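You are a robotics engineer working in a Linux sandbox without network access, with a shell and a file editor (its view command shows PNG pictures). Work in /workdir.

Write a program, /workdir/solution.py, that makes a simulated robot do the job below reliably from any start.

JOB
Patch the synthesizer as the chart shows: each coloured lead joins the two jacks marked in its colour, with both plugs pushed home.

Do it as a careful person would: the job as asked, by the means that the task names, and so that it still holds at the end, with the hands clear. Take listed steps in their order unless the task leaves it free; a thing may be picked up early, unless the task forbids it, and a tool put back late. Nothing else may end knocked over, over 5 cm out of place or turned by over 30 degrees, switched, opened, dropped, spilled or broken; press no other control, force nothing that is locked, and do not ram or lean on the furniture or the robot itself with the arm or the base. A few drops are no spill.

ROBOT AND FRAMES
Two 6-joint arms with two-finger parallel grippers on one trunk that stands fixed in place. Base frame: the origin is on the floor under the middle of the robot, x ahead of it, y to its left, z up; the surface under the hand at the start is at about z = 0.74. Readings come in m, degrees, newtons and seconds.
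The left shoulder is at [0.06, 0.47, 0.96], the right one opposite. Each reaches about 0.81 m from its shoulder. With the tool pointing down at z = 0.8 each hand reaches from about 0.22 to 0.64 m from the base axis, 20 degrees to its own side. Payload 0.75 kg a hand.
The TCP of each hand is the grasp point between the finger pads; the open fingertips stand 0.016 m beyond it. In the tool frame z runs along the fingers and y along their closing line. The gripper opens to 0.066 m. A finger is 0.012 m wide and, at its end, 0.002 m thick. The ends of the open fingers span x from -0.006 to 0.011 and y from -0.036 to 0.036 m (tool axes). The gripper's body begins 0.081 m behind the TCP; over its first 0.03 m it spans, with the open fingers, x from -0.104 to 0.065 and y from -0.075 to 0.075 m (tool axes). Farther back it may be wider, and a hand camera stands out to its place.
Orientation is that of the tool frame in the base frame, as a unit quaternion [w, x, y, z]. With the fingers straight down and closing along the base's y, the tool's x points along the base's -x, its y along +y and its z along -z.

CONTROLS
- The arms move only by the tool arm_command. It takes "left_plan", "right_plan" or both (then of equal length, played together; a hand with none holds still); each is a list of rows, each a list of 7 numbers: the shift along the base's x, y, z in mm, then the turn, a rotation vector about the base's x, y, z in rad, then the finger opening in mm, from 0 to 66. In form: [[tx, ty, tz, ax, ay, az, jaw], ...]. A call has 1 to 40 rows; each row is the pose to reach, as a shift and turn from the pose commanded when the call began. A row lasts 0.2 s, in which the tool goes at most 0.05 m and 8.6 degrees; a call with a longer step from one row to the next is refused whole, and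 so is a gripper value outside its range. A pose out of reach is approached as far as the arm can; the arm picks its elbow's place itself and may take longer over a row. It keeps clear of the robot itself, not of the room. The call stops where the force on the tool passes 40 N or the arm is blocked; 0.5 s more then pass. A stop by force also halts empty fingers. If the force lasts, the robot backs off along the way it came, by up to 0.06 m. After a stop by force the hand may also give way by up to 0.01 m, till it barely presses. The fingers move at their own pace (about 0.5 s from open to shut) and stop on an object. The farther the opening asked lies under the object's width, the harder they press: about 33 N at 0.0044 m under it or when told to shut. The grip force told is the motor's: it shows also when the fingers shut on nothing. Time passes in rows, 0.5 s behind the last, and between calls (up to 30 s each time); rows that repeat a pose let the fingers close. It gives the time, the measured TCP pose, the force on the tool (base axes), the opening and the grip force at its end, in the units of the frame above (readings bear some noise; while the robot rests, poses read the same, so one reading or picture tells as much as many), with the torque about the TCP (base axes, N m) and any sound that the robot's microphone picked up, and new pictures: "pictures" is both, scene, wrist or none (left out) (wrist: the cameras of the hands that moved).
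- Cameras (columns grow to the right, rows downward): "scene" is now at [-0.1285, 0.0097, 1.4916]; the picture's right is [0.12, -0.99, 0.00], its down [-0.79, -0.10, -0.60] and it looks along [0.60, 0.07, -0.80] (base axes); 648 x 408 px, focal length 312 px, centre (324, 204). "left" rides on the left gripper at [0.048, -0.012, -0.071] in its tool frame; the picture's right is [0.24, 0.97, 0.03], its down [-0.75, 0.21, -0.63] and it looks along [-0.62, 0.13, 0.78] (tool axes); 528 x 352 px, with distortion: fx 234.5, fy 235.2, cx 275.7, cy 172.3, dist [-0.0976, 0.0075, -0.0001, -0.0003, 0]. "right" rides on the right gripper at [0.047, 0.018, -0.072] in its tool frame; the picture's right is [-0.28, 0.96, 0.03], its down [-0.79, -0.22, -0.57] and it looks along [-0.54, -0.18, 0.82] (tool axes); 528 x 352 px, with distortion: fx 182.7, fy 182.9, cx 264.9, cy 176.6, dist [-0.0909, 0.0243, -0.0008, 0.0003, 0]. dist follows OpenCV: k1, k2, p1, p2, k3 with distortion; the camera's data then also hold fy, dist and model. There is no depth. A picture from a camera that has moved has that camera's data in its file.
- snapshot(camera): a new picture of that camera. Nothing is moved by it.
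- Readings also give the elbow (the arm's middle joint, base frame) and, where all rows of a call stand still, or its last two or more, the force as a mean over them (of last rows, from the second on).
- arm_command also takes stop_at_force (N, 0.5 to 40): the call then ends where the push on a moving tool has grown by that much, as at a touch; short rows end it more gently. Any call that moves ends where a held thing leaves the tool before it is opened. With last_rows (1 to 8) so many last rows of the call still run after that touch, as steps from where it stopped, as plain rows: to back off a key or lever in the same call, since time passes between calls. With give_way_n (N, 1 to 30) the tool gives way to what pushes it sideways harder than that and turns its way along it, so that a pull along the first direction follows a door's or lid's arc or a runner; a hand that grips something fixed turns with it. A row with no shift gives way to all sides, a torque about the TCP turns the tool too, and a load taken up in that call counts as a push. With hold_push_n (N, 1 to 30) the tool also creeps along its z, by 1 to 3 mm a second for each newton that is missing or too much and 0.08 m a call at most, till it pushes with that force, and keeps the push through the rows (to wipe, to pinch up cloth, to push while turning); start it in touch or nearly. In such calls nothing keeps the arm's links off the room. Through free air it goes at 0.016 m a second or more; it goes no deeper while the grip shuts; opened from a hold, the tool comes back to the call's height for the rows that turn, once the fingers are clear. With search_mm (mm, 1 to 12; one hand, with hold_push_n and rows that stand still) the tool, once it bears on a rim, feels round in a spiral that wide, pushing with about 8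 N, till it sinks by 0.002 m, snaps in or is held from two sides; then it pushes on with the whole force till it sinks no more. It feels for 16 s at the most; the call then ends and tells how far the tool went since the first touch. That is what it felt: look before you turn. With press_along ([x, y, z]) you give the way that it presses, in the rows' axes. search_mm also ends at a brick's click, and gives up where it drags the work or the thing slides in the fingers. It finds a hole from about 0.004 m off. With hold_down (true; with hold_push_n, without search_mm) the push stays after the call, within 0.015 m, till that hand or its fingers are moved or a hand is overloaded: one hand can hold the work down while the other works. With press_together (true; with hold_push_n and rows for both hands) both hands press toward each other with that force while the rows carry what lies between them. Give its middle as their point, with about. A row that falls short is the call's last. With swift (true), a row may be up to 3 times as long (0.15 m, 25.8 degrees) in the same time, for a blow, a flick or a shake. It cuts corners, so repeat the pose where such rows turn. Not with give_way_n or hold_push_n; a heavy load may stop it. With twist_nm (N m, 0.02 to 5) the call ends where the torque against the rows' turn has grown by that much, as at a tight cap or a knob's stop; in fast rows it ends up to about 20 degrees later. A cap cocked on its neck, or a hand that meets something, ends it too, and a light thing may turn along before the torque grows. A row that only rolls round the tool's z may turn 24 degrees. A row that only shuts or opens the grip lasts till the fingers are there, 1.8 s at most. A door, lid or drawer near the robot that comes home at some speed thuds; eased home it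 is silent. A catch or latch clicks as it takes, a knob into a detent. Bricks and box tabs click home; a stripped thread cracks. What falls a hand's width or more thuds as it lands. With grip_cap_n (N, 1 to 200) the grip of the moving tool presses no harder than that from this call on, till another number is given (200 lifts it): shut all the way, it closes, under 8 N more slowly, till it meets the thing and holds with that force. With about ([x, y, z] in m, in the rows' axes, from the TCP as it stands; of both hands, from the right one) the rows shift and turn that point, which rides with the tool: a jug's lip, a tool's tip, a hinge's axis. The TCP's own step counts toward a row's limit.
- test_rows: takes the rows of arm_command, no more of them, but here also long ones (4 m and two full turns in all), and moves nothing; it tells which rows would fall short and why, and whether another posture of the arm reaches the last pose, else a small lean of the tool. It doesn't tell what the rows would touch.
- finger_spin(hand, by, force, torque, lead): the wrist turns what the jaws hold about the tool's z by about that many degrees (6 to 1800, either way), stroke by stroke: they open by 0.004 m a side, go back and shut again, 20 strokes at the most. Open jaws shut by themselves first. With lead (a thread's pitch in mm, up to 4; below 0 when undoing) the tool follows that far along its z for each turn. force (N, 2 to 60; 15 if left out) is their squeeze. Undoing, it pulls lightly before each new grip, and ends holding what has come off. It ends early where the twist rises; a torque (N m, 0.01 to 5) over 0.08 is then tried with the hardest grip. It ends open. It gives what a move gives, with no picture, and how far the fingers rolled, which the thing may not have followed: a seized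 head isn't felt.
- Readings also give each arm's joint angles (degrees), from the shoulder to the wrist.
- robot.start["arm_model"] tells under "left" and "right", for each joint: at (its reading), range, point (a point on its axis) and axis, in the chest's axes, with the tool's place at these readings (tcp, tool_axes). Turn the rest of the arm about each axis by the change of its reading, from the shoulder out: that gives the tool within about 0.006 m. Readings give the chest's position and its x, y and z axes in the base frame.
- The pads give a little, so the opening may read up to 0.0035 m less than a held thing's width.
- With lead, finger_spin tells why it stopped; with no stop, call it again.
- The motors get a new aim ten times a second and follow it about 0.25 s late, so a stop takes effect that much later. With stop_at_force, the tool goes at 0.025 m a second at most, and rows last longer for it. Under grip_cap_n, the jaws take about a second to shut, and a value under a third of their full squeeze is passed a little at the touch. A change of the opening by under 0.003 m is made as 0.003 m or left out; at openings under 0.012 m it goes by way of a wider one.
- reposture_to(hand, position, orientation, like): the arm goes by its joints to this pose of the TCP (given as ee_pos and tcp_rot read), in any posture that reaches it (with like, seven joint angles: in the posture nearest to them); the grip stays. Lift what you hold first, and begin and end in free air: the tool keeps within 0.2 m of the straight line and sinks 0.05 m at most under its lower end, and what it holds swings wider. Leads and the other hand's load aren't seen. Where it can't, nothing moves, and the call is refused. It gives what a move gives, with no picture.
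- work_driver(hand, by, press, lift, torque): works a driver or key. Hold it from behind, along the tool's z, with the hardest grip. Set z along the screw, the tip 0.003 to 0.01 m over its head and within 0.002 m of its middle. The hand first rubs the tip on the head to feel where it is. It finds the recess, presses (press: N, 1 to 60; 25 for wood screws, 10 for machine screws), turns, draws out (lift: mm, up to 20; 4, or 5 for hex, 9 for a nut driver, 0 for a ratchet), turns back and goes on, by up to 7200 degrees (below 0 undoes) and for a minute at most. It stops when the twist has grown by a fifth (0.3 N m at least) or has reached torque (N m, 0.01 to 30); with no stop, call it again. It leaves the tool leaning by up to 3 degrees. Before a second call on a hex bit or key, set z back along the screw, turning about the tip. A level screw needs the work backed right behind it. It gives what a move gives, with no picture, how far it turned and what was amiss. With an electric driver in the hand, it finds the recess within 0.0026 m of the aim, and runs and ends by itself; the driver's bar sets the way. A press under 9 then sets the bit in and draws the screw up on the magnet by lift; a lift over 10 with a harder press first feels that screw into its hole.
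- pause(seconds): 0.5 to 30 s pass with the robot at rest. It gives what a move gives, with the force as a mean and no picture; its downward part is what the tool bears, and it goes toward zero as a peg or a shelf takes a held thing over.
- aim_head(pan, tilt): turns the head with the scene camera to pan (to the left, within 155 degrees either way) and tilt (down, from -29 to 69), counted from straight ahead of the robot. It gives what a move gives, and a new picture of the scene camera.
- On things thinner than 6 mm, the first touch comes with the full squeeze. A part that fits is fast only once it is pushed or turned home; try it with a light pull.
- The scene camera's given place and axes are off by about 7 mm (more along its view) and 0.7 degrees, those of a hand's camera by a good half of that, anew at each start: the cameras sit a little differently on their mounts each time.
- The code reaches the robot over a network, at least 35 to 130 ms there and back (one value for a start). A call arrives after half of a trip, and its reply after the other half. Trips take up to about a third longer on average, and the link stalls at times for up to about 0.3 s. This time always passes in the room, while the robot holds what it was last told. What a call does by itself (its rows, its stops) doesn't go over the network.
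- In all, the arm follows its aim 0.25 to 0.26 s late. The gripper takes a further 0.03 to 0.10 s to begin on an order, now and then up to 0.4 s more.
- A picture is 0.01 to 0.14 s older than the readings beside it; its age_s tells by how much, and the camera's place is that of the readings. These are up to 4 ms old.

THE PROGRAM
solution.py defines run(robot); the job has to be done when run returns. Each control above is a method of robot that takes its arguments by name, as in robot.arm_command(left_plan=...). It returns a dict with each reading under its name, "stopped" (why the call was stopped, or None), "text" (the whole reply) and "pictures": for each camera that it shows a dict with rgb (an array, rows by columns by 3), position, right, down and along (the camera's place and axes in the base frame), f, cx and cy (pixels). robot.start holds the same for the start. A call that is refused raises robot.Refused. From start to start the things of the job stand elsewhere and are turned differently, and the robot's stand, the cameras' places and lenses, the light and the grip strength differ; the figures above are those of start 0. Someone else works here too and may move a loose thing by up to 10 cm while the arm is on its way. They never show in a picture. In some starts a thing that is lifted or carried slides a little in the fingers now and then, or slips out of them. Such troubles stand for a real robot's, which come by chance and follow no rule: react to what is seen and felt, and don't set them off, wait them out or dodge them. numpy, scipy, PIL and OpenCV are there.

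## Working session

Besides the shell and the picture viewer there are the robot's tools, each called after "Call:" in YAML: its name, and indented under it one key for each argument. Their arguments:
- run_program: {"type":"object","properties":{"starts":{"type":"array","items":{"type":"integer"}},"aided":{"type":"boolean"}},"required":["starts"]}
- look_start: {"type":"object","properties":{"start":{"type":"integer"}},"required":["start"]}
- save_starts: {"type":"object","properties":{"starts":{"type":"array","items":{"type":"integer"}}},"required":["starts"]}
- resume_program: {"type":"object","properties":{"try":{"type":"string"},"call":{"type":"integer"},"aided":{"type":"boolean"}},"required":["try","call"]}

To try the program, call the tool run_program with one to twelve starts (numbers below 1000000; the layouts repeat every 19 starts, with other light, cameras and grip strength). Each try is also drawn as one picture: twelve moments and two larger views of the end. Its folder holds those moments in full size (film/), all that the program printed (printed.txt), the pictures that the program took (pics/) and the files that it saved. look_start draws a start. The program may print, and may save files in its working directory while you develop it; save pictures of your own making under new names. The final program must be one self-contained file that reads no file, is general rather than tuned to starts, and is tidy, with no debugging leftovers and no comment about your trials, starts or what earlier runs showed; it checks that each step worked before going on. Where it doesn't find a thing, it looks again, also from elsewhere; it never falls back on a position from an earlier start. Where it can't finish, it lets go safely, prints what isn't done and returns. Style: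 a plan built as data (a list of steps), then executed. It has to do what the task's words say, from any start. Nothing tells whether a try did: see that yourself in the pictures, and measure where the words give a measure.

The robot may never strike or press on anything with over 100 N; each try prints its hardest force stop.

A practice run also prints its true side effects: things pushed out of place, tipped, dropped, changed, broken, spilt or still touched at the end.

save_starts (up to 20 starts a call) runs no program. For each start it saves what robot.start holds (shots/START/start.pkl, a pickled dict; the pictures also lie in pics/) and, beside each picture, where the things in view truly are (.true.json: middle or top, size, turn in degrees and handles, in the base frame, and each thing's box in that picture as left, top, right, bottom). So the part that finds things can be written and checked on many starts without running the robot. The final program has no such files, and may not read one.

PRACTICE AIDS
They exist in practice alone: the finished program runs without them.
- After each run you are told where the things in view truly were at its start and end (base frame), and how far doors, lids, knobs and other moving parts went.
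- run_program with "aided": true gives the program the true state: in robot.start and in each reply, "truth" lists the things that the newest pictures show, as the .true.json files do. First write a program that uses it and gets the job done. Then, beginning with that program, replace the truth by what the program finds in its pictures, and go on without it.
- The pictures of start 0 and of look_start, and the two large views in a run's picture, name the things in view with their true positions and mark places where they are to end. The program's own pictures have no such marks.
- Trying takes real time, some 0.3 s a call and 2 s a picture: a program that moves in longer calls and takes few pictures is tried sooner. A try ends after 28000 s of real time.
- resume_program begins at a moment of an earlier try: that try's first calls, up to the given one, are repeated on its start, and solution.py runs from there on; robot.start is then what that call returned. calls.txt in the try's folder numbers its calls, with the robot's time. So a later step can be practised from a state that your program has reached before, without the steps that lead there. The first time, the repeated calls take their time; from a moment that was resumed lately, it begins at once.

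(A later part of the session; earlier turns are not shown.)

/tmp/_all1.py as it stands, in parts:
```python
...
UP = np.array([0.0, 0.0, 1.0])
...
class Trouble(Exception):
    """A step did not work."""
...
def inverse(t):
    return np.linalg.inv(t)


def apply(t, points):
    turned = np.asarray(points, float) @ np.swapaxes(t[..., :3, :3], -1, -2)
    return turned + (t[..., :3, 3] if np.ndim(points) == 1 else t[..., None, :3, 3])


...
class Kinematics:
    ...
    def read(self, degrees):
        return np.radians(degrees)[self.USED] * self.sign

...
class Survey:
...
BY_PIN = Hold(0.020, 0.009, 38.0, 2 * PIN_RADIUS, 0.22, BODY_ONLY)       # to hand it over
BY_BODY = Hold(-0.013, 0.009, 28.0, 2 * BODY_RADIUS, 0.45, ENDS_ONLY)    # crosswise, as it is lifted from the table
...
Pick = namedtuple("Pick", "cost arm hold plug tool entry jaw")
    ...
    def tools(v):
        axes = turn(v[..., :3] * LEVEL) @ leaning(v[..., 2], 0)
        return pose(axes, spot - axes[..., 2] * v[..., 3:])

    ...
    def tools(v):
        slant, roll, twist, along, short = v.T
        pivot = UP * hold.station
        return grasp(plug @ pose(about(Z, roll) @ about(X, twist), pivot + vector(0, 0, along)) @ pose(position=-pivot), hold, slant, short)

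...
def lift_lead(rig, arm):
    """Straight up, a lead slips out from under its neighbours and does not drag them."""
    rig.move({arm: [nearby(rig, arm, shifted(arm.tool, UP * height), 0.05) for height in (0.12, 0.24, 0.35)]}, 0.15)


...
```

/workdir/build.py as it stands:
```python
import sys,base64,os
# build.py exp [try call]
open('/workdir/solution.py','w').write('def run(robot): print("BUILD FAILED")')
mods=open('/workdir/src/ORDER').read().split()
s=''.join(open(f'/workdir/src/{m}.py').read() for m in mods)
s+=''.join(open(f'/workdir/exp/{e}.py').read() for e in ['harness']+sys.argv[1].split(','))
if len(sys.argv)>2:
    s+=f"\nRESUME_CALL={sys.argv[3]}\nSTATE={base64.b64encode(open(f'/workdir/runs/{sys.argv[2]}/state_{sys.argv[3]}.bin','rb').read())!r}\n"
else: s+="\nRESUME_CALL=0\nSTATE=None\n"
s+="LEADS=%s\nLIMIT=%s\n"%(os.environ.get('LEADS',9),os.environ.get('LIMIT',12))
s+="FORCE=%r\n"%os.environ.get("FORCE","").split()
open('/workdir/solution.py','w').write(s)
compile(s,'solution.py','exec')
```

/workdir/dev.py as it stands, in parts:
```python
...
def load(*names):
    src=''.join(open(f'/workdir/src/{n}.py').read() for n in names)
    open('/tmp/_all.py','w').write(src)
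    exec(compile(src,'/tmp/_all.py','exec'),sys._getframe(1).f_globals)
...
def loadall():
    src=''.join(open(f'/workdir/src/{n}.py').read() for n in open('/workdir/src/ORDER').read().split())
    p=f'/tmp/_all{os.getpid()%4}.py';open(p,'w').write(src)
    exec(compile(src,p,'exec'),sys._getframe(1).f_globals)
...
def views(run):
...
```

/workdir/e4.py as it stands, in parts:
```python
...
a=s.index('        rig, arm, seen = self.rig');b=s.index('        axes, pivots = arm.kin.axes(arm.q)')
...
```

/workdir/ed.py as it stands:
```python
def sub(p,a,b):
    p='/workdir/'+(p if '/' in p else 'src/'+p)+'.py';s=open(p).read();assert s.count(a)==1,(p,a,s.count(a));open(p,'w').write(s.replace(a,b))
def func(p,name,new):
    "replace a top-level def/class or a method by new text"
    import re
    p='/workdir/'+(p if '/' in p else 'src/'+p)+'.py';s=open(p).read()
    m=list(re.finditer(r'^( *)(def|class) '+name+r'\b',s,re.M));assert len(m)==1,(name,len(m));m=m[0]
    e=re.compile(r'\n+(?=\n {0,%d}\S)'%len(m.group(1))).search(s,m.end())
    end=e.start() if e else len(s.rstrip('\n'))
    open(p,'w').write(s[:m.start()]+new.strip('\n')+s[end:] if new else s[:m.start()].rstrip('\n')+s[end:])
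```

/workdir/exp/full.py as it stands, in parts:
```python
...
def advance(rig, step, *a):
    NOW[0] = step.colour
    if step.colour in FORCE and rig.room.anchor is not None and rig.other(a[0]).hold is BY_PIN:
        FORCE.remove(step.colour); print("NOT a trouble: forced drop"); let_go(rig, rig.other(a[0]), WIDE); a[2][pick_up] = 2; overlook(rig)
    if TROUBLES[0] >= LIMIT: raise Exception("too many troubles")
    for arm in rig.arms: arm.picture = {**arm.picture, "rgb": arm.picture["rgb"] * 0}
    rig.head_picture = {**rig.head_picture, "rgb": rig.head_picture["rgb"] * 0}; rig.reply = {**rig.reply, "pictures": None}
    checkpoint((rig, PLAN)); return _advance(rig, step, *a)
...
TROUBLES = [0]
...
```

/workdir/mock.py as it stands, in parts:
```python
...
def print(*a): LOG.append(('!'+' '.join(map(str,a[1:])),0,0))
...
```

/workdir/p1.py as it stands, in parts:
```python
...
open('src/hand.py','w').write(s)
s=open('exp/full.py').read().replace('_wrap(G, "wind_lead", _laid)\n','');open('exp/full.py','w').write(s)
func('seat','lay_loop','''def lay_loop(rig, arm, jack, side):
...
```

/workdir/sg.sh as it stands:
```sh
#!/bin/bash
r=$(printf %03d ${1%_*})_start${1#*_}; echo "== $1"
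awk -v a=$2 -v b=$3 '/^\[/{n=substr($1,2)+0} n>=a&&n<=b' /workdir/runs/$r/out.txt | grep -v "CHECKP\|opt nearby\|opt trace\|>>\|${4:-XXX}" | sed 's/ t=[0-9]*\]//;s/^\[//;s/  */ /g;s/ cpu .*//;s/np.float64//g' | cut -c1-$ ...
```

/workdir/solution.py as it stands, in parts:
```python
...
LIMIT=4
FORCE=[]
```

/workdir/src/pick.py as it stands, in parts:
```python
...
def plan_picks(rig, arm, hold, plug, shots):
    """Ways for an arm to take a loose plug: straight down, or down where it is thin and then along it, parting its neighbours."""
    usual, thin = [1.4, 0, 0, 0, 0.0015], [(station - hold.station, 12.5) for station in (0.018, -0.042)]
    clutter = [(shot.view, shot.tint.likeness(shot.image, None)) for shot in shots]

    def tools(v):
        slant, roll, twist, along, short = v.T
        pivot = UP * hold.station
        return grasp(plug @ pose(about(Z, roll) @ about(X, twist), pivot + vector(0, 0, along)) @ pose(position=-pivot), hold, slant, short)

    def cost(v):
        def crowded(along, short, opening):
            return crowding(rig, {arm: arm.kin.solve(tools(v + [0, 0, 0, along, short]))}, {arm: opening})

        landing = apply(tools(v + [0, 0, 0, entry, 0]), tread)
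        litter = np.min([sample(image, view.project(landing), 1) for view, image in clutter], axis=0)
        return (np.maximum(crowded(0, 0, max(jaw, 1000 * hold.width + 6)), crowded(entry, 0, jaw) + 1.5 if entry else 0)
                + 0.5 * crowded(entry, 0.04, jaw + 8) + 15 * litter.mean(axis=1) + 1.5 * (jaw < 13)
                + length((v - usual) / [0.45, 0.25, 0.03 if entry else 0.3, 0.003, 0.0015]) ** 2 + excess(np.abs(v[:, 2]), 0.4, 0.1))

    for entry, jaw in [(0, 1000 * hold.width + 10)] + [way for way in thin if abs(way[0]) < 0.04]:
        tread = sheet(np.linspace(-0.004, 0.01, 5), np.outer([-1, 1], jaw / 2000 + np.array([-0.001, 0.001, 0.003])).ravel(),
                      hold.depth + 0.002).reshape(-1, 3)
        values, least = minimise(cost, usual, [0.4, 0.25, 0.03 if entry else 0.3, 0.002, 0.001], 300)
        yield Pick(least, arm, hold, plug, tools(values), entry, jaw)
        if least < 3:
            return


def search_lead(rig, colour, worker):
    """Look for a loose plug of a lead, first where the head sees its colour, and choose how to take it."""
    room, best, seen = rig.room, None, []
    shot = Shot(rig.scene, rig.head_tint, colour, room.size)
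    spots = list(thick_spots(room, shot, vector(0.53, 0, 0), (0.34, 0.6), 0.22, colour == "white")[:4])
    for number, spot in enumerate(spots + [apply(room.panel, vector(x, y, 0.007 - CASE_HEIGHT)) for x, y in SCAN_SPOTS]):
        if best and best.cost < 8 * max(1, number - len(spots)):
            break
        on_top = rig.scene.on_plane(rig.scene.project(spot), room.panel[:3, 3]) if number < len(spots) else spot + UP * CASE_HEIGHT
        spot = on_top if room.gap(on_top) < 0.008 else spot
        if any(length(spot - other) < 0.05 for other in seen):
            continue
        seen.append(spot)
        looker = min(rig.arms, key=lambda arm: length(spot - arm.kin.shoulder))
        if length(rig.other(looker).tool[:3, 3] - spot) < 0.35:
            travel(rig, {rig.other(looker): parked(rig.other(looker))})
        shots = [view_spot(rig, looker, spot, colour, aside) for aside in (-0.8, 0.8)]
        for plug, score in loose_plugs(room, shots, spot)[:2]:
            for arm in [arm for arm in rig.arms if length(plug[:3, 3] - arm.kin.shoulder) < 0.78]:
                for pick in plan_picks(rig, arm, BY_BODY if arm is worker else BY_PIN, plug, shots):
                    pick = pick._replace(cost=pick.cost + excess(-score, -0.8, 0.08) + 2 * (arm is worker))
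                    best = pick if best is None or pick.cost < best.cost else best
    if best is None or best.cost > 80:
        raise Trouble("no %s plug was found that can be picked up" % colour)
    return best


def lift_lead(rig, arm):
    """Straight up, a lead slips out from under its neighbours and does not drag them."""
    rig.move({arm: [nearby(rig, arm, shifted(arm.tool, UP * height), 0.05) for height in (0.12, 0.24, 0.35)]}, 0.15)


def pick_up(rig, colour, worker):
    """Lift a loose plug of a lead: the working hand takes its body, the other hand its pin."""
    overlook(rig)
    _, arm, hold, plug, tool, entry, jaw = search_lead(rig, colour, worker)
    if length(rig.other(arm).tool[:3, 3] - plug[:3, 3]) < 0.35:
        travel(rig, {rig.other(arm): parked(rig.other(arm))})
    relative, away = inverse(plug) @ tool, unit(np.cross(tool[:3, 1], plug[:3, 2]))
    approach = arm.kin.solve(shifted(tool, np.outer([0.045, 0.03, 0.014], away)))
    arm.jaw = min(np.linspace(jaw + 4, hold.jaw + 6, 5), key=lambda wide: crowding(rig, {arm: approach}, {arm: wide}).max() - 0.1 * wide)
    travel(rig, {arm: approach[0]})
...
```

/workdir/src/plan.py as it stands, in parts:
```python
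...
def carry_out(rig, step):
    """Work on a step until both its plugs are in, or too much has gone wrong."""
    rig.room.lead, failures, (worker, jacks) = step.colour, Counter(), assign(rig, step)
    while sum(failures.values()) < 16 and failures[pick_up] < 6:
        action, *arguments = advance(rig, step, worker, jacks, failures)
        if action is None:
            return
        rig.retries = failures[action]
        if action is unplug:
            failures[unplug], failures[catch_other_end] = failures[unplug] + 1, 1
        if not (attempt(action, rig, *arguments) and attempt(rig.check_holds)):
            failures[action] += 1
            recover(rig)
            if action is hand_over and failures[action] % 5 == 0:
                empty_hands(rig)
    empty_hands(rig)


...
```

```bash
cd /workdir && cat > p3.py <<'E'
from dev import *; loadall()
V,F=pickle.load(open('runs/040_start75/views.pkl','rb'))
np.set_printoptions(precision=1,suppress=True)
for f in F:
    if f['who']=='pick_up':
        n=f['n'][0]; t=V[n]['tool']; p=f['plug']
        print(n,'plug z',p[2,3]*1e3,'axis',p[:3,2]*57.3,'pin@20',apply(p,UP*.02)*1e3,'in tool',apply(inverse(t)@p,UP*.02)*1e3,'tool z',t[:3,2]*10,'y',t[:3,1]*10)
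E
python p3.py; grep -i "purple\|table" runs/040_start75/printed.txt | head; cat p2.py
```

```text
377 plug z 752.9438846260807 axis [-17.4  54.6  -0.7] pin@20 [602.2 -49.1 752.7] in tool [-12.6  -3.   38.6] tool z [ 4.6  5.5 -7. ] y [ 8.9 -3.4  3.2]
379 plug z 753.0264784701529 axis [-17.3  54.6  -1.4] pin@20 [602.3 -49.2 752.5] in tool [-4.9 -2.5 26.5] tool z [ 4.5  5.5 -7. ] y [ 8.9 -3.3  3.1]
420 plug z 753.1406917325581 axis [-16.6  54.8  -1.1] pin@20 [604.5 -45.1 752.8] in tool [-13.9  -1.7  40.4] tool z [ 4.6  5.4 -7. ] y [ 8.8 -2.1  4.1]
422 plug z 753.2077244530742 axis [-16.8  54.7  -2.3] pin@20 [604.3 -45.  752.4] in tool [-6.3 -0.7 26.2] tool z [ 4.6  5.3 -7.1] y [ 8.8 -2.2  4.1]
461 plug z 752.7353998688234 axis [-7.3 56.8 -1.3] pin@20 [604.3 -44.8 752.3] in tool [-16.5  -2.4  38.4] tool z [ 4.7  5.2 -7.1] y [ 8.8 -2.8  3.8]
463 plug z 752.7163125287082 axis [-7.2 56.8 -1.8] pin@20 [605.1 -44.3 752.1] in tool [-8.5  1.9 26.4] tool z [ 4.7  5.1 -7.2] y [ 8.8 -2.8  3.8]
508 plug z 753.4364856288096 axis [ 4.7 57.1 -0.5] pin@20 [615.9 -43.7 753.3] in tool [-15.2  -1.9  39.3] tool z [ 5.   4.9 -7.1] y [ 8.3 -5.2  2.3]
510 plug z 753.1931731331225 axis [ 4.8 57.1 -0.7] pin@20 [616.1 -43.3 753. ] in tool [-4.9 -1.6 25.7] tool z [ 5.   4.9 -7.2] y [ 8.3 -5.1  2.3]
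from dev import *; loadall()
for run,ns,col in (('39_75',(354,357),'purple'),('39_75',(384,387),'purple')):
    shot,V,F,rig=views(run);rig=kept('039_start75/state_347.bin')[0]
    rig.arms[0].reading=parked(rig.arms[0]);shots=[shot(n,favour=1) for n in ns];arm=rig.arms[1]
    for plug,sc in loose_plugs(rig.room,shots,np.array([.62,-.06,.75]))[:2]:
        print(plug[:3,3].round(3),plug[:3,2].round(2))
        for hold in (BY_PIN,BY_BODY):
            for p in plan_picks(rig,arm,hold,plug,shots):
                r=inverse(plug)@p.tool;q=arm.kin.solve(p.tool)
                print('  ',hold is BY_PIN,'%.1f'%p.cost,p.entry,'y.up %.2f y.axis %.2f z.axis %.2f'%(r[0,1],r[2,1],r[2,2]),'strain %.1f'%arm.kin.strain(q),q.round(2))
```

```bash
cd /workdir && cat > e1.py <<'E'
from ed import *
sub('pick','''        yield Pick(least, arm, hold, plug, tools(values), entry, jaw)
''','''        values[4] = min(values[4], 0.0015 - 0.001 * min(rig.retries, 2))    # rather touch the table than stay above the plug
        yield Pick(least, arm, hold, plug, tools(values), entry, jaw)
''')
sub('pick','''BY_BODY if arm is worker else BY_PIN, plug, shots):''','''BY_BODY if arm is worker or rig.retries in (2, 4) else BY_PIN, plug, shots):''')
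sub('pick','''    """Lift a loose plug of a lead: the working hand takes its body, the other hand its pin."""''','''    """Lift a loose plug of a lead: the working hand takes its body, the other hand its pin. If that keeps failing, move the lead."""''')
sub('pick','''        lift_lead(rig, arm)


def put_down''','''        lift_lead(rig, arm)
    if hold is BY_BODY and arm is not worker:
        put_down(rig, arm)
        raise Trouble("the %s lead had to be laid elsewhere first" % colour)


def put_down''')
sub('plan','failures[pick_up] < 6','failures[pick_up] < 7')
E
python e1.py; LEADS=1 LIMIT=4 python build.py full 039_start75 347
```

```text
(no output)
```

Call:
resume_program:
  try: "039_start75"
  call: 347

```text
start 75: the program ran to its end; ended at 731 s after 153 calls; force stops 0; side effects: none; picture: runs/041_start75/film.png
truly, at the start (base frame, m): red patch lead middle [0.425, -0.17, 0.751]; red plug middle [0.469, -0.064, 0.755], turned 142.0 degrees; red plug middle [0.503, -0.092, 0.755], turned 141.0 degrees; orange patch lead middle [0.305, 0.499, 0.751]; orange plug middle [0.301, 0.386, 0.755], turned 17.0 degrees; orange plug middle [0.326, 0.392, 0.755], turned -180.0 degrees; yellow patch lead middle [0.246, 0.456, 0.751]; yellow plug middle [0.209, 0.353, 0.755], turned 0.0 degrees; yellow plug middle [0.269, 0.34, 0.755], turned 26.0 degrees; green patch lead middle [0.453, 0.548, 0.751]; green plug middle [0.437, 0.443, 0.755], turned 4.0 degrees; green plug middle [0.464, 0.433, 0.755], turned 173.0 degrees; teal patch lead middle [0.581, 0.506, 0.751]; teal plug middle [0.566, 0.398, 0.755], turned 17.0 degrees; teal plug middle [0.657, 0.407, 0.755], turned -159.0 degrees; blue patch lead middle [0.513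, -0.211, 0.751]
truly, at the end (base frame, m): red patch lead middle [0.425, -0.17, 0.751]; red plug middle [0.469, -0.064, 0.755], turned 142.0 degrees; red plug middle [0.503, -0.092, 0.755], turned 141.0 degrees; orange patch lead middle [0.305, 0.499, 0.751]; orange plug middle [0.301, 0.386, 0.755], turned 17.0 degrees; orange plug middle [0.326, 0.392, 0.755], turned -180.0 degrees; yellow patch lead middle [0.246, 0.456, 0.751]; yellow plug middle [0.269, 0.34, 0.755], turned 26.0 degrees; green patch lead middle [0.453, 0.548, 0.751]; green plug middle [0.437, 0.443, 0.755], turned 4.0 degrees; green plug middle [0.464, 0.433, 0.755], turned 173.0 degrees; teal patch lead middle [0.581, 0.506, 0.751]; teal plug middle [0.566, 0.398, 0.755], turned 17.0 degrees; teal plug middle [0.657, 0.407, 0.755], turned -159.0 degrees; blue patch lead middle [0.513, -0.211, 0.751]; blue plug middle [0.557, -0.105, 0.755], turned 140.0 degrees
```

```bash
cd /workdir && python sm.py 41; ./sg.sh 41_75 374 392 "mv travel\|mv follow\|opt view_spot\|fit fit"; python - <<'E'
s=open('exp/full.py').read()
s=s.replace("    if TROUBLES[0] >= LIMIT","    if 'body' in FORCE: FORCE.remove('body'); a[2][pick_up] = 2\n    if TROUBLES[0] >= LIMIT")
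open('exp/full.py','w').write(s)
E
FORCE=body LEADS=1 LIMIT=4 python build.py full 039_start75 347
```

```text
start75 
  purple: P347 H384 C396 Il412.. H439 T454 Il460.. L487 <SEATED 6>
== 41_75
374 loose []
374 chosen 25.2 right 609 -69 753 entry -2 12.5
374 opt travel 0.1
376 mv pick_up r 581 -61 783 e 0.3 0.1 -0.4 F -10 -7 3 o 29.6
377 fit pick_up 0.92 d 0.3 -0.9 0.7 tilt -0.3 -0.1
378 mv pick_up r 589 -58 772 e -0.1 -0.2 0.1 F -11 -7 4 o 29.6
379 fit pick_up 0.91 d -0.4 0.2 0.6 tilt -1.5 1.1
380 mv pick_up r 590 -59 770 e -0.3 -0.1 -0.3 F -10 -8 3 o 12.9
381 mv pick_up r 600 -56 764 e 1.1 0.9 4.2 F -10 -8 6 o 12.5
382 grip r 0 4.6 F -11 -7 4
382 closed held -16.1 -0.0 7.0 phi 74.7
383 mv pick_up r 572 -64 795 e -0.4 -0.6 -2.4 F 10 8 -5 o 4.6
384 mv lift_lead r 568 -69 1143 e 0.3 0.3 -0.9 F 0 -0 -5 o 4.6
384 HAND_OVER right purple
384 opt plan_meeting 4.1 0.32 0.16 1.21 -0.03 0.14 1.29 -0.67 0.40
384 opt travel 0.1
387 fit see_plug 1.17 d -6.6 3.8 0.7 tilt 2.3 0.2
387 opt plan_take 0.4 -0.02 0.40
388 mv hand_over l 303 185 1238 e 1.5 0.7 -1.1 F -6 5 -10 o 28.1
389 fit see_plug 1.17 1.10 d -1.9 -1.8 1.0 tilt -0.1 -0.2
390 mv take l 322 166 1237 e 0.7 0.6 0.5 F -6 6 -10 o 28.1
391 grip l 0 12.2 F -3 3 -0
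391 closed held 9.4 0.0 24.7 phi 23.0
392 grip r 16.0 15.6 F -3 -5 -1
```

Call:
resume_program:
  try: "039_start75"
  call: 347

```text
start 75: the program ran to its end; ended at 771 s after 173 calls; force stops 0; side effects: none; picture: runs/042_start75/film.png
truly, at the start (base frame, m): red patch lead middle [0.425, -0.17, 0.751]; red plug middle [0.469, -0.064, 0.755], turned 142.0 degrees; red plug middle [0.503, -0.092, 0.755], turned 141.0 degrees; orange patch lead middle [0.305, 0.499, 0.751]; orange plug middle [0.301, 0.386, 0.755], turned 17.0 degrees; orange plug middle [0.326, 0.392, 0.755], turned -180.0 degrees; yellow patch lead middle [0.246, 0.456, 0.751]; yellow plug middle [0.209, 0.353, 0.755], turned 0.0 degrees; yellow plug middle [0.269, 0.34, 0.755], turned 26.0 degrees; green patch lead middle [0.453, 0.548, 0.751]; green plug middle [0.437, 0.443, 0.755], turned 4.0 degrees; green plug middle [0.464, 0.433, 0.755], turned 173.0 degrees; teal patch lead middle [0.581, 0.506, 0.751]; teal plug middle [0.566, 0.398, 0.755], turned 17.0 degrees; teal plug middle [0.657, 0.407, 0.755], turned -159.0 degrees; blue patch lead middle [0.513, -0.211, 0.751]
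truly, at the end (base frame, m): red patch lead middle [0.425, -0.17, 0.751]; red plug middle [0.469, -0.064, 0.755], turned 143.0 degrees; red plug middle [0.503, -0.092, 0.755], turned 141.0 degrees; orange patch lead middle [0.305, 0.499, 0.751]; orange plug middle [0.301, 0.386, 0.755], turned 17.0 degrees; orange plug middle [0.326, 0.392, 0.755], turned -180.0 degrees; yellow patch lead middle [0.246, 0.456, 0.751]; yellow plug middle [0.269, 0.34, 0.755], turned 26.0 degrees; green patch lead middle [0.453, 0.548, 0.751]; green plug middle [0.437, 0.443, 0.755], turned 4.0 degrees; green plug middle [0.464, 0.433, 0.755], turned 173.0 degrees; teal patch lead middle [0.581, 0.506, 0.751]; teal plug middle [0.566, 0.398, 0.755], turned 17.0 degrees; teal plug middle [0.657, 0.407, 0.755], turned -159.0 degrees; blue patch lead middle [0.509, -0.21, 0.751]; blue plug middle [0.532, -0.094, 0.755], turned 151.0 degrees
```

```bash
cd /workdir && python sm.py 42; ./sg.sh 42_75 347 410 "mv travel\|mv follow\|opt view_spot\|fit fit\|opt travel" | head -60; rm -rf src_042; cp -r src src_042; LIMIT=9 python build.py full; grep -n "^LEADS\|^LIMIT\|FORCE *=" solution.py | cut -c1-200
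```

```text
start75 
  purple: P347 D380 <purple lead had to be laid elsewhere first> P389 H406 C418 Il434.. H464 T479 Il485.. L510 <SEATED 6>
== 42_75
347 PICK_UP purple left
352 rings track_panel 17
357 loose [('609 -69 753', (1.03)), ('649 -42 752', (0.86))]
357 opt plan_picks 22.9 0.98 -0.30 -0.60 -0.00 0.00
357 opt plan_picks 34.8 1.36 -0.61 0.01 -0.00 0.01
357 opt plan_picks 39.3 1.40 -0.60 0.01 -0.00 0.01
357 opt plan_picks 161.8 1.20 -0.62 -0.47 -0.00 0.01
357 opt plan_picks 246.4 1.37 -0.83 -0.01 -0.01 0.00
357 opt plan_picks 191.5 1.18 -0.82 0.00 0.00 0.00
361 loose []
366 loose [('611 -68 751', (0.68)), ('649 -42 752', (0.55))]
366 opt plan_picks 47.0 0.93 -0.20 -0.74 0.00 0.00
366 opt plan_picks 62.1 1.35 -0.65 -0.01 -0.00 0.00
366 opt plan_picks 62.2 1.39 -0.65 0.00 0.00 0.00
366 opt plan_picks 177.0 1.24 -0.62 -0.49 -0.00 0.01
366 opt plan_picks 243.4 1.41 -0.87 0.03 0.00 0.00
366 opt plan_picks 186.9 1.18 -0.84 -0.02 -0.00 0.00
370 loose []
370 chosen 22.9 right 609 -69 753 entry 0 23.299999999999997
372 mv pick_up r 601 -93 788 e -0.5 0.4 1.5 F -9 -4 4 o 33.8
373 fit pick_up 1.00 d 0.0 -0.8 0.7 tilt -0.2 -0.2
374 mv pick_up r 605 -91 773 e -0.7 0.7 1.4 F -9 -4 5 o 33.8
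375 fit pick_up 1.01 d -0.0 -0.6 -0.0 tilt -0.1 -0.4
376 mv pick_up r 606 -92 771 e 0.8 0.1 -0.1 F -6 -3 3 o 23.9
377 mv pick_up r 610 -90 763 e 0.8 1.6 4.6 F -8 -3 7 o 23.6
378 grip r 0 11.8 F -5 -2 5
378 closed held 10.4 0.0 20.1 phi 56.1
379 mv pick_up r 598 -94 806 e -1.6 0.1 -1.6 F 11 5 -7 o 11.8
380 mv lift_lead r 599 -101 1147 e 1.2 0.1 -2.9 F 4 2 -1 o 11.8
380 PUT_DOWN right
384 grip r 66.0 65.7 F -2 -2 0
385 mv withdraw r 521 -135 805 e 0.1 -0.9 -1.8 F 9 6 -4 o 65.7
386 mv withdraw r 516 -138 831 e 0.0 -0.1 -0.9 F 9 8 -4 o 65.7
387 mv withdraw r 511 -142 857 e -0.3 -0.7 -1.9 F 6 5 -4 o 65.7
Trouble: the purple lead had to be laid elsewhere first
387 RECOVER
388 mv withdraw r 506 -146 884 e -0.7 -0.7 0.0 F 8 6 -3 o 65.7
389 mv withdraw r 502 -149 913 e 0.7 0.2 0.8 F 0 -0 -4 o 65.7
389 PICK_UP purple left
391 rings track_panel 17
396 loose [('520 -137 756', (0.9)), ('577 -102 751', (0.52))]
396 opt plan_picks 2.6 1.31 0.05 0.04 -0.00 0.00
396 opt plan_picks 8.5 1.86 -0.00 -0.10 -0.00 0.00
396 opt plan_picks 10.2 1.88 0.00 0.01 -0.00 0.00
396 chosen 2.6 right 520 -137 756 entry 0 16.0
398 mv pick_up r 499 -146 789 e 0.6 1.5 0.8 F -10 -7 2 o 43.7
399 fit pick_up 0.86 d 0.3 1.5 0.1 tilt -0.4 1.5
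400 mv pick_up r 502 -143 774 e 0.3 0.5 0.5 F -5 -4 2 o 43.7
401 fit pick_up 0.84 d 0.1 -0.2 0.5 tilt -0.0 -0.1
402 mv pick_up r 503 -144 774 e 1.1 -0.5 0.5 F -0 -1 0 o 16.0
403 mv pick_up r 506 -141 763 e 0.8 0.8 2.5 F -12 -8 6 o 16.0
404 grip r 0 4.6 F -4 -3 4
404 closed held -12.6 0.0 6.4 phi 75.4
405 mv pick_up r 496 -149 805 e -0.6 -0.8 -1.1 F 10 7 -4 o 4.6
406 mv lift_lead r 488 -155 1148 e -1.4 -0.2 2.0 F -3 -1 -6 o 4.6
406 HAND_OVER right purple
406 opt plan_meeting 4.5 0.33 0.16 1.22 0.00 0.07 1.44 -0.78 0.40
409 fit see_plug 0.92 d -3.9 3.0 -2.9 tilt -0.4 -0.1
409 opt plan_take 0.6 -0.00 0.40
2429:LEADS=9
2430:LIMIT=9
2431:FORCE=[]
```

```bash
cd /workdir; LIMIT=10 python build.py full; grep -n "^LEADS\|^LIMIT\|FORCE *=\|^RESUME" solution.py | cut -c1-200; df -h /workdir | tail -1
```

```text
2427:RESUME_CALL=0
2429:LEADS=9
2430:LIMIT=10
2431:FORCE=[]
/dev/vda        252G  8.2G   73G  11% /
```

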